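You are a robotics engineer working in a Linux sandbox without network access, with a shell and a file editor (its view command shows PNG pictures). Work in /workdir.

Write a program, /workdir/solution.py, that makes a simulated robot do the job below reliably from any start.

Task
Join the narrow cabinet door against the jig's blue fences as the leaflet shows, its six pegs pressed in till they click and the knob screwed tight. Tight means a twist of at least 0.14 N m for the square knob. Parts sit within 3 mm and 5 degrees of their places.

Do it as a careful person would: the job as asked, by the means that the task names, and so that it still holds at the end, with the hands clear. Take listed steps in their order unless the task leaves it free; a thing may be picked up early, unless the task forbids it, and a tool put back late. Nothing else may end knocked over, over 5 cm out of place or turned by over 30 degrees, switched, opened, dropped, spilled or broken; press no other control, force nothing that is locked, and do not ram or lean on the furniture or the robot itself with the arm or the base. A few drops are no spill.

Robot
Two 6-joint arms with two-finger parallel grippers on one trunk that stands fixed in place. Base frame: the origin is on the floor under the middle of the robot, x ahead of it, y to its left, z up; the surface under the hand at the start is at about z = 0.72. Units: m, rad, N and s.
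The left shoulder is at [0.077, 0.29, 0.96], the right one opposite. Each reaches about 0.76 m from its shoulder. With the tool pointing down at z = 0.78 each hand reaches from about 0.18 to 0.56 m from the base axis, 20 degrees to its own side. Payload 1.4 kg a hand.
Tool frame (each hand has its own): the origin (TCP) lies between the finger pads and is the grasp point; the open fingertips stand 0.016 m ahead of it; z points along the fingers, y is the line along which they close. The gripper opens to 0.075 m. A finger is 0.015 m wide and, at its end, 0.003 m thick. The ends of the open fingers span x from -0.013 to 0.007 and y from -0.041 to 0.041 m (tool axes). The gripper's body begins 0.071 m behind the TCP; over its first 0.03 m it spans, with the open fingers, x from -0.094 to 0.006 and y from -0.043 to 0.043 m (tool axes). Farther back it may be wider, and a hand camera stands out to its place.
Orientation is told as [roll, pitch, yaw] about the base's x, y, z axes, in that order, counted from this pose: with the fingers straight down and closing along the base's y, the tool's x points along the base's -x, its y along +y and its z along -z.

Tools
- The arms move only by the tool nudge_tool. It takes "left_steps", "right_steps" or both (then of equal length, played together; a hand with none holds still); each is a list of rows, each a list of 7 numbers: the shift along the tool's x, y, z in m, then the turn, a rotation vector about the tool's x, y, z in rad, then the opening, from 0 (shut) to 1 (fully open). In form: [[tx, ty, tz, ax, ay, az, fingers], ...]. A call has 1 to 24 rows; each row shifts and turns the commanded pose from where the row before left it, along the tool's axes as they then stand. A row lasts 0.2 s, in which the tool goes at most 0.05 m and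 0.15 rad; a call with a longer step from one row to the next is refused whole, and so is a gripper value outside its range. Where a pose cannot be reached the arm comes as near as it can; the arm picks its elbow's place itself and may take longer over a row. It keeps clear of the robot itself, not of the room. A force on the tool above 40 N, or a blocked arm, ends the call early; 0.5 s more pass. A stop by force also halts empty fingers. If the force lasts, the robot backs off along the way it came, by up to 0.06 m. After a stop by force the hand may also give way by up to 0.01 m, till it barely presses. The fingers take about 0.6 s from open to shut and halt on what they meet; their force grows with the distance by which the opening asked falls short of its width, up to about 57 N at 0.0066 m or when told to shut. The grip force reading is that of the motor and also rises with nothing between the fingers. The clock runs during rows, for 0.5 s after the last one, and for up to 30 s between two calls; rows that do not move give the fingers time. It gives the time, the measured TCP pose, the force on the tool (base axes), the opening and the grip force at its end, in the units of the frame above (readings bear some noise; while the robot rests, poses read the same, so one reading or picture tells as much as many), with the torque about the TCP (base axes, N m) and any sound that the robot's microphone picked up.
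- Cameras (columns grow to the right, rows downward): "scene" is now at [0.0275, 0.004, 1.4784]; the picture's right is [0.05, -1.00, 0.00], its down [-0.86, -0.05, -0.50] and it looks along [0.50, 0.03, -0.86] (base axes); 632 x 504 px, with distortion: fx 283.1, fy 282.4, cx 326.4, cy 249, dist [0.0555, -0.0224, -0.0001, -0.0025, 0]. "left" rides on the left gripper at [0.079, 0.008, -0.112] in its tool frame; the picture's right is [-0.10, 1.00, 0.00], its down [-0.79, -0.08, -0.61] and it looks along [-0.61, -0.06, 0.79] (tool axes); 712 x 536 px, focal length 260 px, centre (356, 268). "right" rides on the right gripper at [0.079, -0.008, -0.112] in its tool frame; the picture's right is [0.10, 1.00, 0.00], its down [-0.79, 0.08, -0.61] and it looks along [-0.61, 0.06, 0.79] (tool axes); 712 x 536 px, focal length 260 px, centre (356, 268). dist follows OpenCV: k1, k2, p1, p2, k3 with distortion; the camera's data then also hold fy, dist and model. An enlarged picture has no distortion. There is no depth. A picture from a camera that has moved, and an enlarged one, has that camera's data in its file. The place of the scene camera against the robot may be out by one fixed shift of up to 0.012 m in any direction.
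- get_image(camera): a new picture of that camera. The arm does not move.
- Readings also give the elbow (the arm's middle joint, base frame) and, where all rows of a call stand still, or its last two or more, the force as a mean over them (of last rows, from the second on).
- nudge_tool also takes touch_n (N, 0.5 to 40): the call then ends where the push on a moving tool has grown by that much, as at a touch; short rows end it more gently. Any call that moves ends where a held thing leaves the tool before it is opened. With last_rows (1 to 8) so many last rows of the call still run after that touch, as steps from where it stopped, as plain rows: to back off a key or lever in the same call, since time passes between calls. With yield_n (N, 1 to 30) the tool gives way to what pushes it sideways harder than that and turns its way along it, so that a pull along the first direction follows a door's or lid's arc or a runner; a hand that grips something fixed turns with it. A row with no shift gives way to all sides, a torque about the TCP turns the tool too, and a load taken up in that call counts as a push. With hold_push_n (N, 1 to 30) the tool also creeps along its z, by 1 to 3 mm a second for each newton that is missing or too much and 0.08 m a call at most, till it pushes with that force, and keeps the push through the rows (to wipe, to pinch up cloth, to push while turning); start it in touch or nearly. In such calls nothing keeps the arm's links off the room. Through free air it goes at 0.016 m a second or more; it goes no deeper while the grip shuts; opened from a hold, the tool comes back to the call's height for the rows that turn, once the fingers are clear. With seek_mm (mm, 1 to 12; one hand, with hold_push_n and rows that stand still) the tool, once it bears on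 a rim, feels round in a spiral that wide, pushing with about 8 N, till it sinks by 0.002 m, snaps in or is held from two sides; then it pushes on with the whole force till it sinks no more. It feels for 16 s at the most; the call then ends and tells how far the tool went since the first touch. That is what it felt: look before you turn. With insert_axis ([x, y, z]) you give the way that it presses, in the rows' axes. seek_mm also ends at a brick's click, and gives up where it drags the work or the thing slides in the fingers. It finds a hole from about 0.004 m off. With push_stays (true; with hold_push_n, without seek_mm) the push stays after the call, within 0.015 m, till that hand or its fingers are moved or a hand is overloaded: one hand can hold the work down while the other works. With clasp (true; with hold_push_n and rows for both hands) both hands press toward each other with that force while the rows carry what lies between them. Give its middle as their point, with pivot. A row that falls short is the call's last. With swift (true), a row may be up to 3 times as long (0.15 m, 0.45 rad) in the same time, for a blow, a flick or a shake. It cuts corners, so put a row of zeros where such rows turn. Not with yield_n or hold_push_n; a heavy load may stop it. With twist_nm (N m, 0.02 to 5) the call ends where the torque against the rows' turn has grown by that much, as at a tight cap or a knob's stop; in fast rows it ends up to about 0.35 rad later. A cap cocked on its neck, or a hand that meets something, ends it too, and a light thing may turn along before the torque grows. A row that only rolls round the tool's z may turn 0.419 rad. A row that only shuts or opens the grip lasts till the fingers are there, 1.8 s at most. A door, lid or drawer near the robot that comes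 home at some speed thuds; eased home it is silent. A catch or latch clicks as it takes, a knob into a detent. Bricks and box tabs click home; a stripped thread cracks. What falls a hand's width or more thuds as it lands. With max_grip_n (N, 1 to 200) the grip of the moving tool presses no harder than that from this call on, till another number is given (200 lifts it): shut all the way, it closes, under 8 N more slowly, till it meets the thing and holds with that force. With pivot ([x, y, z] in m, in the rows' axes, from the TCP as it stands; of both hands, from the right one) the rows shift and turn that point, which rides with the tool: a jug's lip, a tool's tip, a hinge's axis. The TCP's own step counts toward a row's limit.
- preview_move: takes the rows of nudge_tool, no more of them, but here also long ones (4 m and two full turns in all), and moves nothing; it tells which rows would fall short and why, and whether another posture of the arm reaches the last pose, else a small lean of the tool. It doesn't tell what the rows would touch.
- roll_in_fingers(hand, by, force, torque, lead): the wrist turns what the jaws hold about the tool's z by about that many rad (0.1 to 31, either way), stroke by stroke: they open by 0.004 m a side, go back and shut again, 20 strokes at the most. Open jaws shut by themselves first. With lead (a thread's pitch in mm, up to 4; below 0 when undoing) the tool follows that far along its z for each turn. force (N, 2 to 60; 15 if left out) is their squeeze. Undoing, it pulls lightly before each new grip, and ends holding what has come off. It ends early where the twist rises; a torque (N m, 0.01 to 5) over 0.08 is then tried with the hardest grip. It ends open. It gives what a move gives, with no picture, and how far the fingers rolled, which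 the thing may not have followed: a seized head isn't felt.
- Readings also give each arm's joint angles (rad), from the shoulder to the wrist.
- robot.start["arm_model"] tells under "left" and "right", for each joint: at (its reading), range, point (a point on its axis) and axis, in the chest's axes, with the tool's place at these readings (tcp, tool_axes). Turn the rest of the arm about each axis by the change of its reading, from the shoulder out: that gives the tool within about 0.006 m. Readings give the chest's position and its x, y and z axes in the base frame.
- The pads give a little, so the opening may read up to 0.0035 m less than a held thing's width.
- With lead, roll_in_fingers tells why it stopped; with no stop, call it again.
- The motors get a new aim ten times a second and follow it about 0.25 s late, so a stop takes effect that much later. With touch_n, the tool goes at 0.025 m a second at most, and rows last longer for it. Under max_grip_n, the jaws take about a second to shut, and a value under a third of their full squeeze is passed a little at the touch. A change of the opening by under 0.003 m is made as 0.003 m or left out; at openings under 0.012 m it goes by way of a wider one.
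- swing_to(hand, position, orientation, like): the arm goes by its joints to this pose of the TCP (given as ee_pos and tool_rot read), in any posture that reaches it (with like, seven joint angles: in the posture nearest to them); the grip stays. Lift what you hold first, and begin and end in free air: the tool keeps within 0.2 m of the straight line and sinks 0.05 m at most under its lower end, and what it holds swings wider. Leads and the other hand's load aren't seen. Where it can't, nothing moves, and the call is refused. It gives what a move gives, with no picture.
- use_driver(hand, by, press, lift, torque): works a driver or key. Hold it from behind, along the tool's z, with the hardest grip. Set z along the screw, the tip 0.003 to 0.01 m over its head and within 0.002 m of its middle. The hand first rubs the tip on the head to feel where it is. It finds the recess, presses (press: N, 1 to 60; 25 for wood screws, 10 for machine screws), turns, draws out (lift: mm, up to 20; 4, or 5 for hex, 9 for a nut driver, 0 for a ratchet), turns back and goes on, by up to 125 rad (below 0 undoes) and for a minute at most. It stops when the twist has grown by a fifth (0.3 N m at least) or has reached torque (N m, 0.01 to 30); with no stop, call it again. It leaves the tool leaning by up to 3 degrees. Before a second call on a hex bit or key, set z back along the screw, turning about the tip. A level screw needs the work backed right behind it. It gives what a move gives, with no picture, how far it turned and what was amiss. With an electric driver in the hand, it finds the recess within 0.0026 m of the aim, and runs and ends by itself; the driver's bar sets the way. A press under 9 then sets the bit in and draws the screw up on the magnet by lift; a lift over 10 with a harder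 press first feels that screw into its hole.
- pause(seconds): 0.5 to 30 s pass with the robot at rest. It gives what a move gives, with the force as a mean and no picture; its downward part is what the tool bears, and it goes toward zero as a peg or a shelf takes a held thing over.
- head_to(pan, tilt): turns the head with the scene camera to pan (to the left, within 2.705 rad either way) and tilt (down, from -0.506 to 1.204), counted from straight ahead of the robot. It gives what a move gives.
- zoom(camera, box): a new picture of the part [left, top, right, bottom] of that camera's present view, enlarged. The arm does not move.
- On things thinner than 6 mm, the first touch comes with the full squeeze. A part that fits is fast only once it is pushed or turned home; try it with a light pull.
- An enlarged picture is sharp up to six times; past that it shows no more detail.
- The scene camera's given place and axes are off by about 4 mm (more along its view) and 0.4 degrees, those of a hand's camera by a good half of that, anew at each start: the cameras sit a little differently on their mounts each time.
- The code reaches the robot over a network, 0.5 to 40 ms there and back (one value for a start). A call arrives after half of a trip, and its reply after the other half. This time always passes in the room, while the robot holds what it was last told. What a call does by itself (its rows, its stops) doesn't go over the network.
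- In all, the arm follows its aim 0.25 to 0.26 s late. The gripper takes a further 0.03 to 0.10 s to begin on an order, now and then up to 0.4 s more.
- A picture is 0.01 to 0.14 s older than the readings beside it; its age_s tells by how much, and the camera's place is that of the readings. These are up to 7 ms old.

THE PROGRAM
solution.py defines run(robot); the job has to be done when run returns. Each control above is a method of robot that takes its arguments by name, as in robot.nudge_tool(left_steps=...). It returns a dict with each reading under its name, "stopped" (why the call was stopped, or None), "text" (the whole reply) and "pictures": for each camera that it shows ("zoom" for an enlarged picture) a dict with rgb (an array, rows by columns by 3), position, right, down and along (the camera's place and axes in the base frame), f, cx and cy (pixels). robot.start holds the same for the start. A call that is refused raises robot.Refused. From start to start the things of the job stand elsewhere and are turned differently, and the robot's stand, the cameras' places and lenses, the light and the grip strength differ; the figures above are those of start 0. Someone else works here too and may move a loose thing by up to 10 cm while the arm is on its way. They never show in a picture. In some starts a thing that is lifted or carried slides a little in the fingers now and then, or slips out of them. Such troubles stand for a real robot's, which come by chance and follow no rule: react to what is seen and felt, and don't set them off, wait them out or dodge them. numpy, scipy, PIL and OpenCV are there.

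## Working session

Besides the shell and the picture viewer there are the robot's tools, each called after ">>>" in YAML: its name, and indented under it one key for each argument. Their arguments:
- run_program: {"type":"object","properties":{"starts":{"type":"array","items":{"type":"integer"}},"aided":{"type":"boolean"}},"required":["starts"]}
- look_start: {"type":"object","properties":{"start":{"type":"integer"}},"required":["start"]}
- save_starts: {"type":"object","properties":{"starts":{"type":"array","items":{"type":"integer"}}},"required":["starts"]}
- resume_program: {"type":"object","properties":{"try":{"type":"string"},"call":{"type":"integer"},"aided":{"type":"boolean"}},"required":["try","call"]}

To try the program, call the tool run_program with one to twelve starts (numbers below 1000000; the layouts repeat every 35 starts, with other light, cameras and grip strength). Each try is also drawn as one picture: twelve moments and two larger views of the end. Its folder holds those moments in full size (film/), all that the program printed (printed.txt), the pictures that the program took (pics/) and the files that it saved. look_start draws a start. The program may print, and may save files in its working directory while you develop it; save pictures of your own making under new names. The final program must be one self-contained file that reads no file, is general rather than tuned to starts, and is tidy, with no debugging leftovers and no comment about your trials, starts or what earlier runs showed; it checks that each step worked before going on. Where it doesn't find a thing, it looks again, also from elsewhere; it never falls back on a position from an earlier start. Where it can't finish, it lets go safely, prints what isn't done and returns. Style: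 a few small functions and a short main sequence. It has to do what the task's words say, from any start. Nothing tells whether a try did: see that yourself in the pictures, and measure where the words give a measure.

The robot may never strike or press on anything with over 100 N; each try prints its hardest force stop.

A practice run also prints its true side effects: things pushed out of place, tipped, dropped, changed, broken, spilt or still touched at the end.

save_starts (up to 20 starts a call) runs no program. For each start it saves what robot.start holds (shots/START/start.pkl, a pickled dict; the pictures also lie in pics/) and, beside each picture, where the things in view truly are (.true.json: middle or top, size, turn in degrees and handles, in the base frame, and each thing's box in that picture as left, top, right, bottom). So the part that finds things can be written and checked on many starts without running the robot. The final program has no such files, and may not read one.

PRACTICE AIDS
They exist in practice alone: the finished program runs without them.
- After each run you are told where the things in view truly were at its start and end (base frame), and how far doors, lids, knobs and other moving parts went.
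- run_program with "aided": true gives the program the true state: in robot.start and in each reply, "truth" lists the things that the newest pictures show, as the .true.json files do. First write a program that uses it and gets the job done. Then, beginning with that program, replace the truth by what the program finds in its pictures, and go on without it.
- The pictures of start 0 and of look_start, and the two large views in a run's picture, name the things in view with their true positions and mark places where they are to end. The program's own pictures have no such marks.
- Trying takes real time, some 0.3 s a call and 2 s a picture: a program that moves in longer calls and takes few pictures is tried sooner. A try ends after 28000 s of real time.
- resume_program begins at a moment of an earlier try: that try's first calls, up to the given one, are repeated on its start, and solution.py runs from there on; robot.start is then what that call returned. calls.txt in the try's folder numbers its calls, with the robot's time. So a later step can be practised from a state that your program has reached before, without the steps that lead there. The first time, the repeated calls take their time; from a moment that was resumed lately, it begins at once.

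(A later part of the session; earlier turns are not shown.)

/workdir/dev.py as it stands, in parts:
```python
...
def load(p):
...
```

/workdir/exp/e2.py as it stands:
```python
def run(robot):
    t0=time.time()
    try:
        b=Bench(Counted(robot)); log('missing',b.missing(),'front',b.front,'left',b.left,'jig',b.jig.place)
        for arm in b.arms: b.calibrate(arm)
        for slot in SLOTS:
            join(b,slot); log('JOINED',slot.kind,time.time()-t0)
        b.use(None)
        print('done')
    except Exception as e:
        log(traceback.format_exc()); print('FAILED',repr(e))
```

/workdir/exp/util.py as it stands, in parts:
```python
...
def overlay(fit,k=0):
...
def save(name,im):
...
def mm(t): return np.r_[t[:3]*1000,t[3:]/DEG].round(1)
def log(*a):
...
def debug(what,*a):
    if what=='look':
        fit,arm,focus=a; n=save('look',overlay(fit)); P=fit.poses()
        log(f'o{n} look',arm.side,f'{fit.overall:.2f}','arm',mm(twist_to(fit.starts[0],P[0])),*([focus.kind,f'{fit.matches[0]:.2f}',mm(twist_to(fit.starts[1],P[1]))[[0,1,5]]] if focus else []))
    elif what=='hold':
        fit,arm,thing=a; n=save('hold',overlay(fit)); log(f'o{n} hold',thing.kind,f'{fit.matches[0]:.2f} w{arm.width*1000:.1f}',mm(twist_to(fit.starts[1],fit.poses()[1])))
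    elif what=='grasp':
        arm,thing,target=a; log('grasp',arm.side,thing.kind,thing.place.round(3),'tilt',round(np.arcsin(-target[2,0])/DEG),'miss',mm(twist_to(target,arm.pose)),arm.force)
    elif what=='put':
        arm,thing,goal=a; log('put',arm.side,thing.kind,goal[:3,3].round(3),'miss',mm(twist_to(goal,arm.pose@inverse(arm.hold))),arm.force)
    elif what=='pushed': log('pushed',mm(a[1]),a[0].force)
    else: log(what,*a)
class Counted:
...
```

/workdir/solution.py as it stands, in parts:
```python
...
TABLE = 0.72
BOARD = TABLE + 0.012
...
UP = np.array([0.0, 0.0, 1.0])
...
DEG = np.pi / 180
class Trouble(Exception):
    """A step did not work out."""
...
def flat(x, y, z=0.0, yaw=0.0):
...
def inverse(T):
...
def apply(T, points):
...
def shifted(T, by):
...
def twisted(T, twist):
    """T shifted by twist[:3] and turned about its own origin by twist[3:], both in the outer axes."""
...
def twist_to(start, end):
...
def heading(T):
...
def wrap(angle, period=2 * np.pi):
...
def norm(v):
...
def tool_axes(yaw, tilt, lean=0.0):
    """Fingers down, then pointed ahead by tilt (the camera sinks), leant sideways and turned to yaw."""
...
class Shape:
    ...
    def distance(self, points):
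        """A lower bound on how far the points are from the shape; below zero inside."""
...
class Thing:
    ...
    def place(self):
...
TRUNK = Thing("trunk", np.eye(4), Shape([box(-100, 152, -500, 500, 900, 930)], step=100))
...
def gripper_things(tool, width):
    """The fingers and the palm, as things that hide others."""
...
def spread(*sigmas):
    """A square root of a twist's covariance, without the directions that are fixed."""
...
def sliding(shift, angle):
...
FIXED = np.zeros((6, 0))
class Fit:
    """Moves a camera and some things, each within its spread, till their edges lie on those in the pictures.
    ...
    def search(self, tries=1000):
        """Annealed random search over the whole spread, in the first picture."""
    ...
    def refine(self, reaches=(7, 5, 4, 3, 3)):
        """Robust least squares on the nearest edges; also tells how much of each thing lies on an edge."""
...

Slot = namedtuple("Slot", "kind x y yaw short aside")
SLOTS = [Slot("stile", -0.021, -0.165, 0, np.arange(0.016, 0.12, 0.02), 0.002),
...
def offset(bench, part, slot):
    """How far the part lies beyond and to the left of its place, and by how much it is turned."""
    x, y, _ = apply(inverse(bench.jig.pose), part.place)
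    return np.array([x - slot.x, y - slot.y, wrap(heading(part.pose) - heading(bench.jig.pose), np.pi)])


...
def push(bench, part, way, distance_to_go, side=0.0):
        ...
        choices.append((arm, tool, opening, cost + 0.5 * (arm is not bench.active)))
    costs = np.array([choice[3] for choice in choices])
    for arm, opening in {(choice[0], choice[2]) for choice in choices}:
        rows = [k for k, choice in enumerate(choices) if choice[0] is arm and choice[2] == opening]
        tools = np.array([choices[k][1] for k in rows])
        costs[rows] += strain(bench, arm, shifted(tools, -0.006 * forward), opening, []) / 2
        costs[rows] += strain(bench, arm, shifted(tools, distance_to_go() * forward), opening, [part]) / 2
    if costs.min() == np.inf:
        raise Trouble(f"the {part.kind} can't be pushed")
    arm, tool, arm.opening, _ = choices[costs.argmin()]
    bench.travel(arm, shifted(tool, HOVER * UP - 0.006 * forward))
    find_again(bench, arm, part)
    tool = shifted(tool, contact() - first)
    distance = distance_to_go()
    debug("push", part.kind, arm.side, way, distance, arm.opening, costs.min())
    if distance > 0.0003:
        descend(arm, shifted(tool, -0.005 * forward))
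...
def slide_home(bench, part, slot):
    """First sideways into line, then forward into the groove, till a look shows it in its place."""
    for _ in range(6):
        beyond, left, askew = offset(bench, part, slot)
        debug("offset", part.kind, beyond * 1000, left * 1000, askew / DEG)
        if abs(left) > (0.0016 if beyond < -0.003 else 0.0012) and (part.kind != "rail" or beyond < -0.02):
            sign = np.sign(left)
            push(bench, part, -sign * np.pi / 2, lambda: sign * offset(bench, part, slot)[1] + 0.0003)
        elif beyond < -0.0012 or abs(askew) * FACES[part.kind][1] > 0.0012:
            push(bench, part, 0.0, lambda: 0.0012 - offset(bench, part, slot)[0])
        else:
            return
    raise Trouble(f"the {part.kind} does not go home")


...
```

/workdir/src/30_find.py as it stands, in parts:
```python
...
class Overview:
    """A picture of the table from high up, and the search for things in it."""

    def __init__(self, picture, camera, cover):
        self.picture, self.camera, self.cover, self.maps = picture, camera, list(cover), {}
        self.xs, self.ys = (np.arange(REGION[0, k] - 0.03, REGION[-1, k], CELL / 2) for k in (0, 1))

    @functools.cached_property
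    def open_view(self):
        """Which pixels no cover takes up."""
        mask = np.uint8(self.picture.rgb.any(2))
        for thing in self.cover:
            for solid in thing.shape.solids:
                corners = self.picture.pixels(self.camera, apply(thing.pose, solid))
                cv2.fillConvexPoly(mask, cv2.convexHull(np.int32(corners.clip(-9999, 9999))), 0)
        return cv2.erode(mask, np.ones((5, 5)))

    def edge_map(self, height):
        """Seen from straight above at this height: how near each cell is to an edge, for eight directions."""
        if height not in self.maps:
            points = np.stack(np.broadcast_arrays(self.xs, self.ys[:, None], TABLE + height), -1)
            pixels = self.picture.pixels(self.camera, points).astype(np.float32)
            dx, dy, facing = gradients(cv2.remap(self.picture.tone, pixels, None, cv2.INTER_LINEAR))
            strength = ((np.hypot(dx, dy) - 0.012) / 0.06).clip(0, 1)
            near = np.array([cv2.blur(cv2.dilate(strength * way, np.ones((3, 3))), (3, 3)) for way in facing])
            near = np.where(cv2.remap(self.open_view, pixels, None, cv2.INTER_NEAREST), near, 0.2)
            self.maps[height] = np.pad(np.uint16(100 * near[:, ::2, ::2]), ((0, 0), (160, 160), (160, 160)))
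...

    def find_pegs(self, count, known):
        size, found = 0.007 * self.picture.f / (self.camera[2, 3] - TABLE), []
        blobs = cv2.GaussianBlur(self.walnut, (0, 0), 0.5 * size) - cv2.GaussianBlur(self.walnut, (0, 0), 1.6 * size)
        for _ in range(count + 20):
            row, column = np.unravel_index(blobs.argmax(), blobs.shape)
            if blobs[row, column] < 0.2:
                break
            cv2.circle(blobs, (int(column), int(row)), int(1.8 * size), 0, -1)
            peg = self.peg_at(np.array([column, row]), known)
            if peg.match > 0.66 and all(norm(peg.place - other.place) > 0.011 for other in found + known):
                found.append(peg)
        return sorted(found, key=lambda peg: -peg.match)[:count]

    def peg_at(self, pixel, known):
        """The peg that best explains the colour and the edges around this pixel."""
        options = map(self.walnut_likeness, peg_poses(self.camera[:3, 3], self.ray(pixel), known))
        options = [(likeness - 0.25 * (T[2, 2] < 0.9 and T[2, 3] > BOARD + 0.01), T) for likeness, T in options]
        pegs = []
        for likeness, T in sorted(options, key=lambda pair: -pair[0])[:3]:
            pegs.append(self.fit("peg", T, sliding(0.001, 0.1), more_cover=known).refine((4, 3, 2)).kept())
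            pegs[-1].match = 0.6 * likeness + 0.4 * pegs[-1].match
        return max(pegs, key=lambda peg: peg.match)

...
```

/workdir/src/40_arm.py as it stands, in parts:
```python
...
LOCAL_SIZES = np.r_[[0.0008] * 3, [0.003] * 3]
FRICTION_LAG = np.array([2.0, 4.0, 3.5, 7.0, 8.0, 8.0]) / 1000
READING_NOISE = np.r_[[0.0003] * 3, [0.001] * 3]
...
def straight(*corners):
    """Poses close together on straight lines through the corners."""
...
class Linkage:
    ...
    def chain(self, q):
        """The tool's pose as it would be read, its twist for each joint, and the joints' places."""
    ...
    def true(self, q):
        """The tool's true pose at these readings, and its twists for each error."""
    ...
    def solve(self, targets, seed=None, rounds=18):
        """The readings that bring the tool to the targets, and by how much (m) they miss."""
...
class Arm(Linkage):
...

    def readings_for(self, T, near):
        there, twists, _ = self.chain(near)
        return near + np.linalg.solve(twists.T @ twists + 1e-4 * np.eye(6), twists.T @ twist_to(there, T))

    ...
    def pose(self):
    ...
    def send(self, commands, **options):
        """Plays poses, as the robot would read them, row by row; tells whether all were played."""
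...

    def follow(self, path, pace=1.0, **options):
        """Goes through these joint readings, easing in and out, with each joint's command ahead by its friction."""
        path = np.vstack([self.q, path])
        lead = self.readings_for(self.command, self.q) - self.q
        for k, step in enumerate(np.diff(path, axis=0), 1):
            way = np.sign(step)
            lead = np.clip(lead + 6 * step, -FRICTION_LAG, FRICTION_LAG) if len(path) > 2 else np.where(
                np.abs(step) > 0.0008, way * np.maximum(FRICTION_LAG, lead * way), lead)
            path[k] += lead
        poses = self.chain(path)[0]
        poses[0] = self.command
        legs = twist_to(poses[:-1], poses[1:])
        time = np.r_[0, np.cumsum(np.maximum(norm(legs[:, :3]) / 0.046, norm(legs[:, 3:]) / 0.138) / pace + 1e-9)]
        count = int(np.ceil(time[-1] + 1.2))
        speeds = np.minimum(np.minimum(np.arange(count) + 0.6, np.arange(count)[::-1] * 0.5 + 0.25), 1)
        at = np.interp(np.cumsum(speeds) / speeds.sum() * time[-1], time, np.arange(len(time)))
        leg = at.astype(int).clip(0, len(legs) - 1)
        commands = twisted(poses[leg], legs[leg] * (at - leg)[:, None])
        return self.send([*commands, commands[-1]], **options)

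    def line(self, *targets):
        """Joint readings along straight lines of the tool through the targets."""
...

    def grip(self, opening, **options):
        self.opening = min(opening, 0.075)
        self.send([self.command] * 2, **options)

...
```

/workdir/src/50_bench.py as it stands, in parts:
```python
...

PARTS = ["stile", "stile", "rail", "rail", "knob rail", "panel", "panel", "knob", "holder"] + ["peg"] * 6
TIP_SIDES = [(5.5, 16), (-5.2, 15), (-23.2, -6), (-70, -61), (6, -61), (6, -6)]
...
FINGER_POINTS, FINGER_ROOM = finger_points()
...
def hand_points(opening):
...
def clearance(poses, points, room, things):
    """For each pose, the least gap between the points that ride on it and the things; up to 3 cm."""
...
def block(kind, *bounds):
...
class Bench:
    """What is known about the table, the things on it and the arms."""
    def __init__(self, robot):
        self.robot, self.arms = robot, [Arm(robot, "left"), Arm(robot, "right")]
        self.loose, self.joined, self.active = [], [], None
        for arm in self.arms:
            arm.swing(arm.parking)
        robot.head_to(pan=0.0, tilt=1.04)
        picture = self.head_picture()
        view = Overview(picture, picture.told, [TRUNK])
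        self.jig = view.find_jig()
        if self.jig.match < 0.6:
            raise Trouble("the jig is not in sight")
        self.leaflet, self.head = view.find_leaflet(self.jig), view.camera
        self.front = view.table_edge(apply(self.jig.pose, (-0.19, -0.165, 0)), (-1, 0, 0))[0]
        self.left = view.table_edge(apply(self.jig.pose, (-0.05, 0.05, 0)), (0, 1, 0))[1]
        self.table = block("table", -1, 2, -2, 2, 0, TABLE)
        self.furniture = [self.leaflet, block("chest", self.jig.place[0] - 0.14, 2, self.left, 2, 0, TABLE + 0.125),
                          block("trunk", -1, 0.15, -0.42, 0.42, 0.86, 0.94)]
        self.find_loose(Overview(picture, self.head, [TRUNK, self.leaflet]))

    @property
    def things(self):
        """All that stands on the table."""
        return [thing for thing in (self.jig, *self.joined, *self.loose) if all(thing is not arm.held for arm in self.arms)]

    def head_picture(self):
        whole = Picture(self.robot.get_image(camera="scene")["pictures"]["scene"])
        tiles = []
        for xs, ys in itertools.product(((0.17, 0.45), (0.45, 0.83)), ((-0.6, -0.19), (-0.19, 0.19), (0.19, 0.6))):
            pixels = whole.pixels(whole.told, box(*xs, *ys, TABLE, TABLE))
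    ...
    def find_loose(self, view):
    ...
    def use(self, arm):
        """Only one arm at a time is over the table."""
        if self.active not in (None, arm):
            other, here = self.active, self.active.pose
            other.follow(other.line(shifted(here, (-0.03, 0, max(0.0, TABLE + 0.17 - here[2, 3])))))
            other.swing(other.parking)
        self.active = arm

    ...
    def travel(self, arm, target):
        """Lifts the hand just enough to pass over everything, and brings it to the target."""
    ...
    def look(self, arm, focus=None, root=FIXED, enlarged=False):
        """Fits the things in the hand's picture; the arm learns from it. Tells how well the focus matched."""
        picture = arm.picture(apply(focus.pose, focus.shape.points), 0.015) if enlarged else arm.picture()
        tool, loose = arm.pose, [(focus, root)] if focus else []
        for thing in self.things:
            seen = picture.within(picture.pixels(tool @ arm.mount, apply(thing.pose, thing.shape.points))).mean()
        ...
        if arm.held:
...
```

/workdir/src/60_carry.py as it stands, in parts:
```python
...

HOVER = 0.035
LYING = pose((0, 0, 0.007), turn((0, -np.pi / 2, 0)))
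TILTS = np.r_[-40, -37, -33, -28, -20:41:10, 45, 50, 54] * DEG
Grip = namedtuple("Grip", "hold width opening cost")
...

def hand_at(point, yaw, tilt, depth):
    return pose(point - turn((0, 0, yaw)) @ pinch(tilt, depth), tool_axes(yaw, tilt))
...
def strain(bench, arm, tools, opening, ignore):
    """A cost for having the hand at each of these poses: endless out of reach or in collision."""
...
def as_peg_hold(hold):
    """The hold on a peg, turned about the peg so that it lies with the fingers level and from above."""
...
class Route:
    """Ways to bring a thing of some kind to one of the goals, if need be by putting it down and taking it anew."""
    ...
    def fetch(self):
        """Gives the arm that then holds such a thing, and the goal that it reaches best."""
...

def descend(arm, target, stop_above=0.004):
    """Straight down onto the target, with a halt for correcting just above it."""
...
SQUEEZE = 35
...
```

View /tmp/m.png

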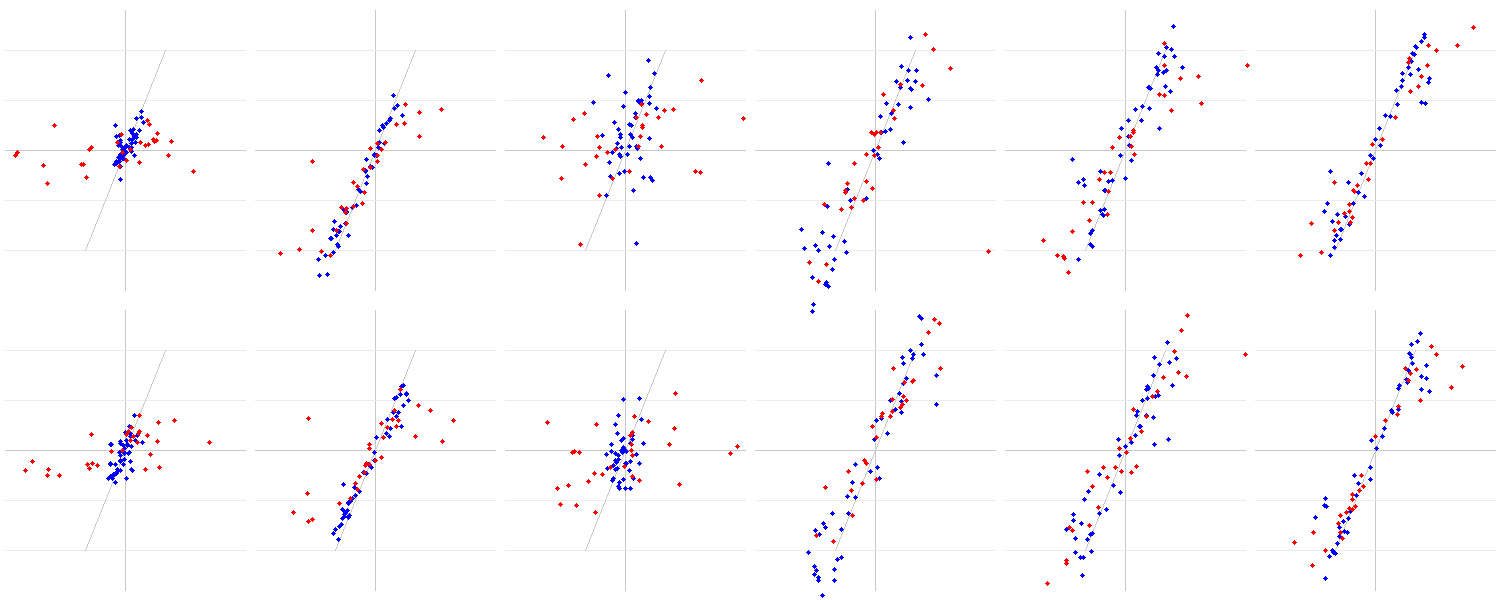

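```bash
cd /workdir && python - <<'E'
s=open('src/40_arm.py').read()
s=s.replace("FRICTION_LAG = np.array([2.0, 4.0, 3.5, 7.0, 8.0, 8.0]) / 1000","FRICTION_LAG = np.array([1.5, 5.0, 3.0, 8.0, 8.0, 8.0]) / 1000")
old=s[s.index("    def readings_for("):s.index("    @property\n    def pose")]
new='''    def readings_for(self, T, q, damping=1e-3):
        for _ in range(2):
            there, twists, _ = self.chain(q)
            q = q + np.linalg.solve(twists.T @ twists + damping * np.eye(6), twists.T @ twist_to(there, T))
        return q

'''
s=s.replace(old,new)
old=s[s.index("    def follow("):s.index("    def grip(")]
new='''    def play(self, commands, pace, **options):
        """Goes through these joint commands, easing in and out."""
        poses = np.array([self.command, *self.chain(np.array(commands))[0]])
        legs = twist_to(poses[:-1], poses[1:])
        time = np.r_[0, np.cumsum(np.maximum(norm(legs[:, :3]) / 0.046, norm(legs[:, 3:]) / 0.138) / pace + 1e-9)]
        count = int(np.ceil(time[-1] + 1.2))
        speeds = np.minimum(np.minimum(np.arange(count) + 0.6, np.arange(count)[::-1] * 0.5 + 0.25), 1)
        at = np.interp(np.cumsum(speeds) / speeds.sum() * time[-1], time, np.arange(len(time)))
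        leg = at.astype(int).clip(0, len(legs) - 1)
        poses = twisted(poses[leg], legs[leg] * (at - leg)[:, None])
        return self.send([*poses, poses[-1]], **options)

    @property
    def lead(self):
        """How far each joint's command is ahead of its reading."""
        return self.readings_for(self.command, self.q, 1e-7) - self.q

    def follow(self, path, pace, **options):
        """Goes through these joint readings, with each joint's command ahead by its friction."""
        lead, commands = self.lead, []
        for q, step in zip(path, np.diff([self.q, *path], axis=0)):
            lead = np.clip(lead + 6 * step, -FRICTION_LAG, FRICTION_LAG)
            commands.append(q + lead)
        return self.play(commands, pace, **options)

    def move(self, *targets, pace=0.4, **options):
        """Straight lines of the tool through the targets."""
        path, miss = self.solve(straight(self.pose, *targets)[1:], self.q)
        if miss.max() > 0.006:
            raise Trouble("the way is out of reach")
        return self.follow(path, pace, **options)

    def shift(self, by, pace=0.12, **options):
        """A small move by the three big joints alone, which stick and slip less than those of the wrist."""
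        slope, lead = self.true(self.q)[1][:3, :3], self.lead
        step = np.r_[np.linalg.solve(slope.T @ slope + 2e-4 * np.eye(3), slope.T @ by), 0, 0, 0]
        way = np.sign(step) * (np.abs(step) > 0.0006)
        taut = self.q + np.where(way, way * np.maximum(FRICTION_LAG, lead * way), lead)
        return self.play([taut, taut + step], pace, **options)

    def miss(self, target, point=(0, 0, 0)):
        """The way from a point that rides on the tool to where it is with the tool at the target."""
        return apply(target, point) - apply(self.pose, point)

    def settle(self, target, point=(0, 0, 0), tolerance=0.0006, tries=4):
        """Small corrections till the point is in its place; the height matters less."""
        if norm(twist_to(self.pose, target)[3:]) > 0.025:
            self.move(target, pace=0.2)
        for _ in range(tries):
            if norm(self.miss(target, point) * (1, 1, 0.5)) > tolerance:
                self.shift(self.miss(target, point))

'''
s=s.replace(old,new)
open('src/40_arm.py','w').write(s)

s=open('src/50_bench.py').read()
s=s.replace("other.follow(other.line(shifted(here, (-0.03, 0, max(0.0, TABLE + 0.17 - here[2, 3])))))","other.follow(other.solve(straight(here, shifted(here, UP * max(0.0, TABLE + 0.16 - here[2, 3]))), other.q)[0], 0.8)")
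s=s.replace('''        picture = arm.picture(apply(focus.pose, focus.shape.points), 0.015) if enlarged else arm.picture()
''','''        picture = self.picture = arm.picture(apply(focus.pose, focus.shape.points), 0.015) if enlarged else arm.picture()
''')
open('src/50_bench.py','w').write(s)

s=open('src/60_carry.py').read()
old=s[s.index("@functools.cache\ndef pinch"):s.index("def hand_at")]
new='''@functools.cache
def pinch(tilt, depth):
    """A point of the pad near its tip and this high above its lowest corner, from the tool's origin."""
    axes = tool_axes(0, tilt)
    corners = np.array([(x, 0, z) for x, z in TIP_SIDES]) @ axes.T / 1000
    level = corners[:, 2].min() + depth
    back, front = sorted((a + (b - a) * (level - a[2]) / (b[2] - a[2]) for a, b in zip(corners, np.roll(corners, 1, 0))
                          if (a[2] < level) != (b[2] < level)), key=lambda end: end @ axes[:, 2])
    return front + (back - front) * min(0.5, 0.007 / norm(back - front))


'''
s=s.replace(old,new)
old=s[s.index("def descend("):]
new='''def lower(arm, target, point=(0, 0, 0)):
    """Straight down towards the target, up to a halt just above it."""
    above = shifted(target, 0.005 * UP)
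    if not arm.move(above, pace=0.3, touch_n=16):
        raise Trouble("the hand met something on its way down")
    arm.settle(above, point, 0.0008, 2)


def pick(bench, arm, thing, grip):
    """Takes the thing and lifts it; tells False if a close look shows that it lies otherwise than planned."""
    planned = thing.pose @ grip.hold
    arm.opening = min(0.075, grip.opening + 0.016)
    bench.travel(arm, shifted(planned, (HOVER + 0.01) * UP))
    if thing.kind == "peg":
        find_peg_again(bench, arm, thing)
    else:
        find_again(bench, arm, thing)
    target = thing.pose @ grip.hold
    change = twist_to(planned, target)
    if norm(change[:3]) > 0.008 or norm(change[3:]) > 0.25:
        return False
    gaps = [bench.gaps(target[None], grip.opening + extra, [thing])[0] for extra in (0, 0.005, 0.01)]
    arm.opening = min(0.075, grip.opening + 0.005 * (np.array(gaps[1:]) > min(gaps[0], 0.002) - 1e-4).sum())
    arm.move(shifted(target, 0.025 * UP))
    lower(arm, shifted(target, 0.007 * UP) if thing.kind == "peg" else target)
    if thing.kind == "peg":
        bench.look(arm, thing, sliding(0.001, 0.05 * (abs(thing.pose[2, 2]) < 0.7)), enlarged=True)
        target = thing.pose @ grip.hold
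    arm.shift(arm.miss(target), touch_n=12)
    arm.settle(target, tolerance=0.0007, tries=2)
    debug("grasp", arm, thing, target)
    arm.grip(0.0, max_grip_n=SQUEEZE)
    arm.held, arm.hold = thing, inverse(thing.pose) @ arm.pose
    if thing.kind == "peg" and grip.cost < 10:
        arm.hold = as_peg_hold(arm.hold)
    arm.hold = arm.hold @ pose((0, inverse(arm.hold)[1, 3] - inverse(grip.hold)[1, 3], 0))
    arm.move(shifted(arm.pose, HOVER * UP))
    check_hold(arm)
    return True


def find_again(bench, arm, thing):
    if bench.look(arm, thing, sliding(0.003, 0.0025 / thing.shape.radius)) < 0.45:
        raise Trouble(f"the {thing.kind} is not where it was")


def find_peg_again(bench, arm, peg):
    bench.look(arm)
    view = Overview(bench.picture, arm.pose @ arm.mount, gripper_things(arm.pose, arm.width))
    seen = view.peg_near(peg.place, [thing for thing in bench.things if thing is not peg])
    debug("peg", view, peg, seen)
    if seen.match < 0.6:
        raise Trouble("the peg is not where it was")
    if abs(seen.pose[2, 2]) > 0.7 and seen.pose[2, 2] * peg.pose[2, 2] > 0.7:
        seen.pose = pose(seen.place, peg.pose[:3, :3])
    peg.pose = seen.pose


def check_hold(arm):
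    """Sees how the thing sits in the fingers."""
    thing = arm.held
    if arm.width < 0.003:
        arm.held = None
        raise Trouble(f"the {thing.kind} is not in the fingers")
    thing.pose = inverse(arm.hold)
    picture = arm.picture(apply(arm.pose @ thing.pose, thing.shape.points), 0.006)
    fingers = gripper_things(np.eye(4), arm.width)
    loose = 0.001 / thing.shape.radius
    for scale in (1, 4):
        root = spread(0.001, 0.0005, 0.001, 0.3 * loose, max(0.025, loose), max(0.015, 0.3 * loose)) * scale
        fit = Fit([picture], np.eye(4), arm.mount, FIXED, [(thing, root)], fingers).search().refine()
        debug("hold", fit, arm, thing)
        if fit.matches[0] > 0.55:
            arm.hold = inverse(fit.poses()[1])
            return


def put_down(bench, arm, goal):
    thing = arm.held
    bench.travel(arm, shifted(goal @ arm.hold, (HOVER - 0.01) * UP))
    check_hold(arm)
    bench.look(arm)
    target, middle = goal @ arm.hold, inverse(arm.hold)[:3, 3]
    lower(arm, target, middle)
    arm.shift(arm.miss(target, middle) - 0.0005 * UP, touch_n=10)
    debug("put", arm, thing, goal)
    thing.pose = shifted(goal, -arm.miss(target, middle) * (1, 1, 0))
    let_go(arm)


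def let_go(arm):
    arm.grip(arm.width + 0.008)
    arm.held = None
    arm.move(shifted(arm.pose, HOVER * UP))
'''
s=s.replace(old,new).replace("HOVER = 0.035\n","HOVER = 0.035\nSQUEEZE = 35\n")
open('src/60_carry.py','w').write(s)

s=open('src/30_find.py').read()
old=s[s.index("    def find_pegs("):s.index("    def peg_at(")]
new='''    def blobs(self, distance):
        """How much each pixel is the middle of a walnut spot as large as a peg's head at this distance."""
        size = 0.007 * self.picture.f / distance
        return size, cv2.GaussianBlur(self.walnut, (0, 0), 0.5 * size) - cv2.GaussianBlur(self.walnut, (0, 0), 1.6 * size)

    def find_pegs(self, count, known):
        (size, blobs), found = self.blobs(self.camera[2, 3] - TABLE), []
        for _ in range(count + 20):
            row, column = np.unravel_index(blobs.argmax(), blobs.shape)
            if blobs[row, column] < 0.2:
                break
            cv2.circle(blobs, (int(column), int(row)), int(1.8 * size), 0, -1)
            peg = self.peg_at(np.array([column, row]), known)
            if peg.match > 0.66 and all(norm(peg.place - other.place) > 0.011 for other in found + known):
                found.append(peg)
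        return sorted(found, key=lambda peg: -peg.match)[:count]

    def peg_near(self, place, known):
        size, blobs = self.blobs(norm(place - self.camera[:3, 3]))
        pixels = np.stack(np.indices(blobs.shape)[::-1], -1)
        blobs = blobs * np.exp(-(norm(pixels - self.picture.pixels(self.camera, place)) / size / 2) ** 2)
        return self.peg_at(pixels[np.unravel_index(blobs.argmax(), blobs.shape)], known)

'''
s=s.replace(old,new)
open('src/30_find.py','w').write(s)
E
cat > src/70_frame.py <<'E'

# ---------------------------------------------------------------- joining the frame

Slot = namedtuple("Slot", "kind x y yaw short aside")
SLOTS = [Slot("stile", -0.021, -0.165, 0, np.arange(0.016, 0.12, 0.02), 0.004),
         Slot("rail", -0.065, -0.02, 0, (0.028, 0.04, 0.055), 0.011),
         Slot("panel", -0.065, -0.0925, 0, (0.019, 0.03, 0.045), 0.004),
         Slot("rail", -0.065, -0.165, 0, (0.055, 0.065), 0.001),
         Slot("panel", -0.065, -0.2375, 0, (0.019, 0.03, 0.045), 0.004),
         Slot("knob rail", -0.065, -0.31, 0, (0.055, 0.065), 0.001),
         Slot("stile", -0.109, -0.165, np.pi, (0.028,), 0.004)]
Face = namedtuple("Face", "reach top opening")
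FRONTS = {"stile": Face(0.021, 0.019, 0.07), "panel": Face(0.029, 0.0113, 0.05), "rail": Face(0.0452, 0.0114, 0.013)}
SIDES = {"stile": Face(0.165, 0.019, 0.013), "panel": Face(0.052, 0.0127, 0.013), "rail": Face(0.02, 0.019, 0.013)}


def home_of(bench, slot):
    return bench.jig.pose @ flat(slot.x, slot.y, BOARD - TABLE, slot.yaw)


def offset(bench, part, slot):
    """How far the part lies beyond and to the left of its place, and by how much it is turned."""
    x, y, _ = apply(inverse(bench.jig.pose), part.place)
    return x - slot.x, y - slot.y, wrap(heading(part.pose) - heading(bench.jig.pose), np.pi)


def touching(face, way, tilt):
    """The hand's pose, from the middle of a part's foot, with the fingers on the face that is pushed this way."""
    axes = tool_axes(0, tilt)
    fingers = hand_points(face.opening)[0][:2 * len(FINGER_POINTS)] @ axes.T
    floor = fingers[:, 2].min() - 0.003
    low = fingers[fingers[:, 2] < floor + face.top]
    contact = low[low @ way > (low @ way).max() - 0.0008].mean(0)
    return pose(-face.reach * way - (contact[0], contact[1], floor), axes)


def come_beside(bench, part, faces, way):
    """Lowers the fingers next to the part. Gives the arm, and its pose when it touches."""
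    face = faces[part.kind.split()[-1]]
    holds = np.array([touching(face, way, tilt * DEG) for tilt in (41, 30, 48, 15)])
    along = bench.jig.pose[:3, :3] @ way

    def tools():
        askew = wrap(heading(part.pose) - heading(bench.jig.pose), np.pi)
        return shifted(pose(part.place, bench.jig.pose[:3, :3]) @ holds, np.cross(askew * UP, -face.reach * along))

    costs = np.array([strain(bench, arm, shifted(tools(), -0.005 * along), face.opening, [])
                      + strain(bench, arm, shifted(tools(), 0.03 * along), face.opening, bench.things)
                      + 2 * (arm is not bench.active) + np.arange(len(holds)) for arm in bench.arms])
    if costs.min() == np.inf:
        raise Trouble(f"the {part.kind} can't be pushed")
    side, best = np.unravel_index(costs.argmin(), costs.shape)
    arm = bench.arms[side]
    arm.opening = face.opening
    bench.travel(arm, shifted(tools()[best], 0.025 * UP - 0.005 * along))
    find_again(bench, arm, part)
    target = shifted(tools()[best], -0.005 * along)
    lower(arm, target)
    arm.shift(arm.miss(target), touch_n=10)
    return arm, tools()[best]


def push_forward(bench, part, slot):
    forward = bench.jig.pose[:3, 0]
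    arm, touch = come_beside(bench, part, FRONTS, np.array([1.0, 0, 0]))
    way = -offset(bench, part, slot)[0]
    arm.move(shifted(touch, (way + 0.001) * forward), pace=0.12, touch_n=18)
    short = arm.miss(shifted(touch, way * forward)) @ forward
    if short > -0.0005 and not arm.reply["stopped"]:
        arm.shift((short + 0.002) * forward, touch_n=10)
    debug("pushed", arm, twist_to(shifted(touch, way * forward), arm.pose))
    part.pose = shifted(part.pose, forward * np.clip(-arm.miss(touch) @ forward, 0, way))
    back = shifted(arm.pose, -0.005 * forward)
    arm.move(back, shifted(back, HOVER * UP - 0.015 * forward))
    find_again(bench, arm, part)


def nudge_aside(bench, part, slot, left):
    """The opening fingers shift the part till it lies this far to the left of its place."""
    sign = np.sign(left - offset(bench, part, slot)[1])
    arm, _ = come_beside(bench, part, SIDES, np.array([0, sign, 0]))
    find_again(bench, arm, part)
    way = left - offset(bench, part, slot)[1]
    gap = clearance(arm.pose[None], *hand_points(arm.width), [part])[0]
    debug("nudge", part.kind, arm.side, way * 1000, gap * 1000)
    narrow = arm.opening
    arm.grip(arm.width + 2 * (gap + sign * way))
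    arm.grip(narrow)
    part.pose = shifted(part.pose, way * bench.jig.pose[:3, 1])
    arm.move(shifted(arm.pose, 0.025 * UP))
    find_again(bench, arm, part)


def slide_home(bench, part, slot):
    """First sideways into line, then forward into the groove, till a look shows it in its place."""
    for _ in range(7):
        beyond, left, askew = offset(bench, part, slot)
        debug("offset", part.kind, beyond * 1000, left * 1000, askew / DEG)
        if beyond < -0.01 and not -0.0022 < left < 0.0005:
            nudge_aside(bench, part, slot, -0.0007)
        elif beyond < -0.001 or abs(askew) * SIDES[part.kind.split()[-1]].reach > 0.0012:
            push_forward(bench, part, slot)
        elif left < -0.0015 and not part.kind.endswith("rail"):
            nudge_aside(bench, part, slot, 0.0)
        else:
            return
    raise Trouble(f"the {part.kind} does not go home")


def join(bench, slot):
    home, flips = home_of(bench, slot), (0,) if slot.kind == "stile" else (0, np.pi)
    goals = [shifted(home, bench.jig.pose[:3, :3] @ (-short, -slot.aside, 0)) @ flat(0, 0, 0, flip)
             for short in slot.short for flip in flips]
    arm, goal = Route(bench, slot.kind, goals, 20 * np.repeat(slot.short, len(flips))).fetch()
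    part = arm.held
    put_down(bench, arm, goal)
    find_again(bench, arm, part)
    slide_home(bench, part, slot)
    bench.loose.remove(part)
    bench.joined.append(part)
E
cat >> exp/util.py <<'E'
def checkpoint(b,name):
    th=lambda t:(t.kind,t.pose)
    d=dict(start={k:v for k,v in b.robot.start.items() if k!='truth'},jig=b.jig.pose,leaflet=b.leaflet.pose,head=b.head,front=b.front,left=b.left,loose=list(map(th,b.loose)),joined=list(map(th,b.joined)),
      active=b.arms.index(b.active) if b.active else None,arms=[{k:getattr(a,k) for k in 'errors covariance q opening read command mount width force'.split()} for a in b.arms],calls=CALLS[0])
    pickle.dump(d,open(f'cp_{name}.pkl','wb')); log('CHECKPOINT',name)
def restore(robot,path):
    d=pickle.load(open(path,'rb')); r=Counted(robot); r.start=d['start']; CALLS[0]=d['calls']
    b=Bench.__new__(Bench); b.robot=r; b.arms=[Arm(r,'left'),Arm(r,'right')]
    for a,s in zip(b.arms,d['arms']): a.__dict__.update(s)
    b.jig,b.leaflet=Thing('jig',d['jig']),Thing('leaflet',d['leaflet']); b.head,b.front,b.left=d['head'],d['front'],d['left']
    b.loose,b.joined=[Thing(*t) for t in d['loose']],[Thing(*t) for t in d['joined']]; b.active=None if d['active'] is None else b.arms[d['active']]
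    b.furnish(); return b
E
python - <<'E'
s=open('/workdir/src/50_bench.py').read()
old=s[s.index('        self.table = block("table"'):s.index("    @property\n    def things")]
new='''        self.furnish()
        self.find_loose(Overview(picture, self.head, [TRUNK, self.leaflet]))

    def furnish(self):
        self.table = block("table", -1, 2, -2, 2, 0, TABLE)
        self.furniture = [self.leaflet, block("chest", self.jig.place[0] - 0.14, 2, self.left, 2, 0, TABLE + 0.125),
                          block("trunk", -1, 0.15, -0.42, 0.42, 0.86, 0.94)]

'''
open('/workdir/src/50_bench.py','w').write(s.replace(old,new))
s=open('/workdir/exp/e2.py').read()
s=s.replace("        b.use(None)\n","        b.use(None); checkpoint(b,'frame')\n")
open('/workdir/exp/e2.py','w').write(s)
s=open('/workdir/exp/util.py').read()
s=s.replace("    elif what=='pushed'","""    elif what=='peg':
        view,peg,seen=a; f=Fit([view.picture],view.camera,np.eye(4),FIXED,[(seen,FIXED)]); n=save('peg',overlay(f)); log(f'o{n} peg {seen.match:.2f}',mm(twist_to(peg.pose,seen.pose)))
    elif what=='pushed'""")
open('/workdir/exp/util.py','w').write(s)
E
grep -n "\.line(" src/*.py; python build.py exp/util.py exp/e2.py; python -m pyflakes solution.py 2>/dev/null | head
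```

```text
(no output)
```

>>> run_program:
  starts: [0,3,5,8]

```text
start 0: the program ran to its end; ended at 210 s after 152 calls; force stops 0; side effects: none; picture: runs/012_start0/film.png
truly, at the start (base frame, m): door stile middle [0.411, 0.11, 0.729], turned -90.0 degrees; door stile middle [0.344, 0.085, 0.729], turned 87.0 degrees; door rail middle [0.398, 0.464, 0.729], turned -99.0 degrees; door rail middle [0.378, 0.33, 0.729], turned -107.0 degrees; knob rail middle [0.51, 0.411, 0.735], turned 42.0 degrees; raised panel middle [0.399, -0.322, 0.729], turned -159.0 degrees; raised panel middle [0.452, -0.163, 0.729], turned -57.0 degrees; walnut peg middle [0.573, -0.091, 0.727], turned 126.0 degrees; walnut peg middle [0.55, -0.18, 0.737], turned -90.0 degrees; walnut peg middle [0.497, -0.301, 0.727], turned 64.0 degrees; walnut peg middle [0.61, -0.093, 0.727], turned -129.0 degrees; walnut peg middle [0.6, -0.18, 0.737], turned -90.0 degrees; walnut peg middle [0.6, -0.226, 0.737], turned -90.0 degrees; square knob middle [0.665, 0.387, 0.732], turned 21.0 degrees; peg holder middle [0.575, -0.18, 0.729], turned -90.0 degrees
truly, at the end (base frame, m): door stile middle [0.604, 0.109, 0.741], turned -90.0 degrees; door stile middle [0.344, 0.085, 0.729], turned 87.0 degrees; door rail middle [0.398, 0.464, 0.729], turned -99.0 degrees; door rail middle [0.378, 0.33, 0.729], turned -107.0 degrees; knob rail middle [0.51, 0.411, 0.735], turned 42.0 degrees; raised panel middle [0.399, -0.322, 0.729], turned -159.0 degrees; raised panel middle [0.452, -0.163, 0.729], turned -57.0 degrees; walnut peg middle [0.573, -0.091, 0.727], turned 126.0 degrees; walnut peg middle [0.55, -0.18, 0.737], turned -90.0 degrees; walnut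 peg middle [0.497, -0.301, 0.727], turned 64.0 degrees; walnut peg middle [0.61, -0.093, 0.727], turned -129.0 degrees; walnut peg middle [0.6, -0.18, 0.737], turned -90.0 degrees; walnut peg middle [0.6, -0.226, 0.737], turned -90.0 degrees; square knob middle [0.665, 0.387, 0.732], turned 21.0 degrees; peg holder middle [0.575, -0.18, 0.729], turned -90.0 degrees; leaflet middle [0.777, 0.078, 0.853], turned -93.0 degrees
FAILED Trouble('the stile does not go home')

start 3: the program ran to its end; ended at 251 s after 201 calls; force stops 0; side effects: none; picture: runs/012_start3/film.png
truly, at the start (base frame, m): door stile middle [0.32, 0.05, 0.729], turned -90.0 degrees; door stile middle [0.226, 0.014, 0.729], turned 89.0 degrees; door rail middle [0.3, 0.378, 0.729], turned -131.0 degrees; door rail middle [0.27, 0.264, 0.729], turned -88.0 degrees; knob rail middle [0.457, 0.359, 0.735], turned -158.0 degrees; raised panel middle [0.243, -0.247, 0.729], turned -106.0 degrees; raised panel middle [0.343, -0.196, 0.729], turned -104.0 degrees; walnut peg middle [0.447, -0.154, 0.727], turned 101.0 degrees; walnut peg middle [0.45, -0.23, 0.737], turned -90.0 degrees; walnut peg middle [0.348, -0.325, 0.727], turned 42.0 degrees; walnut peg middle [0.585, -0.09, 0.727], turned 30.0 degrees; walnut peg middle [0.599, -0.201, 0.727], turned 115.0 degrees; walnut peg middle [0.625, -0.274, 0.727], turned 168.0 degrees; square knob middle [0.533, 0.374, 0.732], turned 20.0 degrees; peg holder middle [0.475, -0.23, 0.729], turned -90.0 degrees
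truly, at the end (base frame, m): door stile middle [0.504, 0.059, 0.741], turned -90.0 degrees; door stile middle [0.226, 0.014, 0.729], turned 89.0 degrees; door rail middle [0.46, 0.204, 0.741], turned -90.0 degrees; door rail middle [0.27, 0.264, 0.729], turned -88.0 degrees; knob rail middle [0.457, 0.359, 0.735], turned -158.0 degrees; raised panel middle [0.243, -0.247, 0.729], turned -106.0 degrees; raised panel middle [0.343, -0.196, 0.729], turned -104.0 degrees; walnut peg middle [0.447, -0.154, 0.727], turned 101.0 degrees; walnut peg middle [0.45, -0.23, 0.737], turned -90.0 degrees; walnut peg middle [0.348, -0.325, 0.727], turned 42.0 degrees; walnut peg middle [0.585, -0.09, 0.727], turned 30.0 degrees; walnut peg middle [0.599, -0.201, 0.727], turned 115.0 degrees; walnut peg middle [0.625, -0.274, 0.727], turned 168.0 degrees; square knob middle [0.533, 0.374, 0.732], turned 20.0 degrees; leaflet middle [0.698, 0.175, 0.853], turned -89.0 degrees; small teal t-shirt middle [0.437, -0.661, 0.746], its own corners (two of the hem, then the upper outer ends) [[0.455, -0.669, 0.721], [0.421, -0.61, 0.721], [0.399, -0.574, 0.725], [0.503, -0.734, 0.721]], the middle of its top edge [0.437, -0.546, 0.721], 24% lying open
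FAILED Trouble('the rail does not go home')

start 5: the program ran to its end; ended at 290 s after 226 calls; force stops 0; side effects: none; picture: runs/012_start5/film.png
truly, at the start (base frame, m): door stile middle [0.32, 0.007, 0.729], turned -91.0 degrees; door stile middle [0.225, -0.01, 0.729], turned 90.0 degrees; door rail middle [0.42, 0.281, 0.729], turned -44.0 degrees; door rail middle [0.265, 0.259, 0.729], turned -29.0 degrees; knob rail middle [0.578, 0.349, 0.735], turned 70.0 degrees; raised panel middle [0.28, -0.321, 0.729], turned 94.0 degrees; raised panel middle [0.42, -0.433, 0.729], turned -153.0 degrees; walnut peg middle [0.45, -0.234, 0.737], turned -90.0 degrees; walnut peg middle [0.45, -0.28, 0.737], turned -90.0 degrees; walnut peg middle [0.385, -0.238, 0.727], turned 105.0 degrees; walnut peg middle [0.584, -0.211, 0.727], turned -178.0 degrees; walnut peg middle [0.548, -0.288, 0.727], turned 45.0 degrees; walnut peg middle [0.574, -0.331, 0.727], turned -166.0 degrees; square knob middle [0.541, 0.279, 0.732], turned 90.0 degrees; peg holder middle [0.475, -0.28, 0.729], turned -90.0 degrees
truly, at the end (base frame, m): door stile middle [0.504, 0.01, 0.741], turned -90.0 degrees; door stile middle [0.225, -0.01, 0.729], turned 90.0 degrees; door rail middle [0.46, 0.155, 0.741], turned -90.0 degrees; door rail middle [0.285, 0.256, 0.729], turned -40.0 degrees; knob rail middle [0.578, 0.349, 0.735], turned 70.0 degrees; raised panel middle [0.28, -0.321, 0.729], turned 94.0 degrees; raised panel middle [0.461, 0.083, 0.741], turned -90.0 degrees; walnut peg middle [0.385, -0.238, 0.727], turned 105.0 degrees; walnut peg middle [0.548, -0.288, 0.727], turned 45.0 degrees; walnut peg middle [0.574, -0.331, 0.727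], turned -166.0 degrees; square knob middle [0.541, 0.279, 0.732], turned 90.0 degrees; leaflet middle [0.715, 0.037, 0.853], turned -87.0 degrees
FAILED Trouble('the hand was stopped on its way')

start 8: the program ran to its end; ended at 198 s after 152 calls; force stops 0; side effects: cd panel0 is still touched; picture: runs/012_start8/film.png
truly, at the start (base frame, m): door stile middle [0.368, 0.089, 0.729], turned -88.0 degrees; door stile middle [0.283, 0.072, 0.729], turned 91.0 degrees; door rail middle [0.287, 0.383, 0.729], turned 21.0 degrees; door rail middle [0.38, 0.435, 0.729], turned -172.0 degrees; knob rail middle [0.495, 0.38, 0.735], turned 104.0 degrees; raised panel middle [0.302, -0.227, 0.729], turned -76.0 degrees; raised panel middle [0.423, -0.176, 0.729], turned -87.0 degrees; walnut peg middle [0.492, -0.127, 0.737], turned -85.0 degrees; walnut peg middle [0.495, -0.173, 0.737], turned -85.0 degrees; walnut peg middle [0.493, -0.323, 0.727], turned -22.0 degrees; walnut peg middle [0.666, -0.141, 0.727], turned -164.0 degrees; walnut peg middle [0.593, -0.236, 0.727], turned -89.0 degrees; walnut peg middle [0.633, -0.328, 0.727], turned -11.0 degrees; square knob middle [0.616, 0.434, 0.732], turned -109.0 degrees; peg holder middle [0.52, -0.171, 0.729], turned -85.0 degrees; leaflet middle [0.749, 0.126, 0.853], turned -86.0 degrees
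truly, at the end (base frame, m): door stile middle [0.554, 0.109, 0.741], turned -90.0 degrees; door stile middle [0.283, 0.072, 0.729], turned 91.0 degrees; door rail middle [0.287, 0.383, 0.729], turned 21.0 degrees; door rail middle [0.51, 0.254, 0.741], turned 90.0 degrees; knob rail middle [0.495, 0.38, 0.735], turned 104.0 degrees; raised panel middle [0.301, -0.226, 0.761], turned -76.0 degrees; raised panel middle [0.423, -0.176, 0.729], turned -87.0 degrees; walnut peg middle [0.495, -0.173, 0.737], turned -85.0 degrees; walnut peg middle [0.493, -0.323, 0.727], turned -22.0 degrees; walnut peg middle [0.593, -0.236, 0.727], turned -89.0 degrees; walnut peg middle [0.633, -0.328, 0.727], turned -11.0 degrees; square knob middle [0.616, 0.434, 0.732], turned -109.0 degrees; peg holder middle [0.52, -0.171, 0.729], turned -85.0 degrees; small teal t-shirt middle [0.487, -0.611, 0.746], its own corners (two of the hem, then the upper outer ends) [[0.505, -0.619, 0.721], [0.471, -0.56, 0.721], [0.449, -0.524, 0.725], [0.553, -0.684, 0.721]], the middle of its top edge [0.487, -0.496, 0.721], 24% lying open
FAILED Trouble('the place is out of reach')
```

```bash
cd /workdir && cat > lg.sh <<'E'
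#!/bin/bash
# lg.sh RUN [from-call] [to-call] : compact log
awk -v a=${2:-0} -v b=${3:-99999} '{n=substr($1,2)+0} /^\[/{on=(n>=a&&n<=b)} on' runs/$1/log.txt | grep -v '^ *[~^]*$' | sed -E 's/ +/ /g; s/\[ /[/g; s/ \]/]/g' | cut -c1-${W:-150}
E
chmod +x lg.sh; ./lg.sh 012_start0 36 100; echo; ./lg.sh 012_start3 110 160 | grep -v look; echo; ./lg.sh 012_start5 200; echo; ./lg.sh 012_start8 135
```

```text
[38] o9 look left 0.65 arm [0.9 0.6 1.1 0. 0.3 0.1] stile 0.96 [0.2 -1. 0.]
[45] grasp left stile [0.41 0.11 0.72] tilt 45 miss [0.2 0.5 0.2 0.1 0.4 0.3] [0.1 0.2 -1.1]
[48] o10 hold stile 0.84 w41.9 [-0.7 0. -0.4 0. -0.1 -0.1]
[50] o11 hold stile 0.83 w41.9 [-0.1 0. 0.1 0. -0. -0.1]
[51] o12 look left 0.48 arm [-4.4 0.4 -2.8 0.1 0.3 -0.]
[55] put left stile [0.59 0.1 0.73] miss [-1.4 -0. 0.7 0.2 0.3 -0.1] [-3. 0.9 3.3]
[58] o13 look left 0.58 arm [-4.4 0.4 -3.1 0.1 0.3 0.] stile 0.88 [-3.1 0.5 -0.]
[58] offset stile -20.436 -3.557 -0.029
[63] o14 look right 0.71 arm [-0.3 3.5 1.2 0. 0. -0.1] stile 0.95 [0.7 0.4 -0.4]
[68] o15 look right 0.69 arm [-0.2 -0.4 0.3 0.1 -0. 0.] stile 0.87 [2.3 -0.3 -0.4]
[68] nudge stile right 2.796 4.791
[72] o16 look right 0.71 arm [-0.7 0.5 -1.4 -0.1 0.2 -0.] stile 0.94 [-1.5 0.3 0.3]
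[72] offset stile -18.918 -0.367 -0.555
[77] o17 look left 0.81 arm [-0.1 -0.6 1.1 -0.1 -0. -0.2] stile 0.96 [-1.7 -1.7 0.4]
[83] pushed [-0.3 0.2 -1.2 0.2 1.2 0.2] [-5.6 -0.4 4.2]
[85] o18 look left 0.87 arm [0.6 0.7 -0.7 0.1 0.1 0.1] stile 0.96 [-0.5 -0.7 0.1]
[85] offset stile -0.775 -2.827 -0.065
[90] o19 look right 0.72 arm [0.1 1.3 1.1 -0.1 0. -0.1] stile 0.98 [2. 1.6 -0.3]
[95] o20 look right 0.72 arm [-0.3 0.3 -0. -0. -0. 0.1] stile 0.98 [-0.4 0.4 -0.1]
[95] nudge stile right 0.891 3.610
[99] o21 look right 0.71 arm [-0.3 -1. -0.8 -0. 0.1 -0.] stile 0.90 [0.9 -0.4 -0.]
[99] offset stile 1.702 -0.402 -0.494

[110] offset stile -0.466 -0.568 0.002
[110] JOINED stile 157.299
[110] plan rail left 4.631 0.632
[122] grasp left rail [0.3 0.38 0.72] tilt 10 miss [-0.3 -0.5 0.6 -0.4 0.3 -0.] [0.1 -0.1 -0.6]
[125] o27 hold rail 0.85 w39.1 [-0.5 0.2 0.6 0. 0.3 0.3]
[127] o28 hold rail 0.82 w39.1 [-0.1 -0. 0.1 0. -0.1 0.]
[132] put left rail [0.43 0.2 0.73] miss [0. -0.2 0.2 0.3 0.2 -0.] [-1.9 1.2 0.5]
[135] offset rail -28.446 -11.456 -0.715
[142] nudge rail left 11.716 4.608
[146] offset rail -26.613 -1.416 0.876
[153] > stopped in row 8 (left hand): the force on the tool changed by as much as was asked; the commanded pose now lies on the row's line, as far alo
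[153] pushed [-4.4 0.3 -0.7 0.3 0.8 0.] [-5.5 -0.2 9.4]
[155] offset rail -6.480 -1.972 -0.930

[200] pushed [1.1 -2. -0.7 0. 0.8 -0.3] [-5. -2.2 3.7]
[202] o46 look right 0.84 arm [0.6 -1. -1.1 -0.1 -0. -0.1] panel 0.86 [-0.4 -2.1 0.3]
[202] offset panel -0.394 -4.142 0.164
[204] o47 look right 0.81 arm [0. 0.5 1. 0.1 -0.1 0.1] panel 0.89 [0.1 0. -0.1]
[209] o48 look right 0.82 arm [0.1 -0.1 -0.1 -0.1 0.1 -0.1] panel 0.80 [-0.2 0.3 0.1]
[209] nudge panel right 3.838 3.114
[213] o49 look right 0.81 arm [-0.9 0.8 -0.8 -0. 0.1 0.2] panel 0.83 [1.2 0.4 -0.1]
[213] offset panel 0.718 0.432 0.063
[213] JOINED panel 284.623
[213] plan rail right 2.367 0.669
[215] o50 look right 0.84 arm [-0.2 0.7 1.1 0.2 -0.2 -0.1] rail 0.96 [-0.3 -0.4 -0.1]
[222] grasp right rail [0.26 0.26 0.72] tilt 30 miss [2.8 3.8 4.9 0.9 -0.2 -0.1] [-1.8 -1.3 0.]
[225] o51 hold rail 0.94 w38.8 [-0.8 0. -0.1 0. 0.1 0.4]
[226] > stopped in row 4 (right hand): the held thing left the tool; the commanded pose is now the measured one
[226] Traceback (most recent call last):
 File "solution.py", line 1457, in run
 join(b,slot); log('JOINED',slot.kind,time.time()-t0)
 File "solution.py", line 1394, in join
 put_down(bench, arm, goal)
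 File "solution.py", line 1263, in put_down
 bench.travel(arm, shifted(goal @ arm.hold, (HOVER - 0.01) * UP))
 File "solution.py", line 980, in travel
 raise Trouble("the hand was stopped on its way")
<run_path>.Trouble: the hand was stopped on its way

[138] pushed [0.4 -0.5 -0.3 -0.2 0.9 -0.1] [-10.4 -0.6 12.7]
[140] o33 look left 0.82 arm [-0.3 1. -0.1 -0.1 -0. 0.1] rail 0.86 [-0.7 -1.1 -0.4]
[140] offset rail -0.703 -1.728 -0.187
[140] JOINED rail 201.040
[140] plan panel left 2.645 1.024
[142] o34 look left 0.77 arm [-0. 0.5 -0.9 0. -0.1 0.] panel 0.74 [0.1 -0.6 0.]
[149] grasp left panel [0.3 -0.23 0.72] tilt 30 miss [0.7 0.9 -0.6 0.1 -0.1 -0.1] [1.7 -2.3 -0.7]
[152] o35 hold panel 0.85 w57.2 [-1. 0.1 -1.5 -0.1 -0.2 -0.]
[152] Traceback (most recent call last):
 File "solution.py", line 1457, in run
 join(b,slot); log('JOINED',slot.kind,time.time()-t0)
 File "solution.py", line 1392, in join
 arm, goal = Route(bench, slot.kind, goals, 20 * np.repeat(slot.short, len(flips))).fetch()
 File "solution.py", line 1180, in fetch
 put_down(self.bench, arm, places[onward.argmin()] if onward.min() < np.inf else thing.pose)
 File "solution.py", line 1263, in put_down
 bench.travel(arm, shifted(goal @ arm.hold, (HOVER - 0.01) * UP))
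 File "solution.py", line 961, in travel
 raise Trouble("the place is out of reach")
<run_path>.Trouble: the place is out of reach
```

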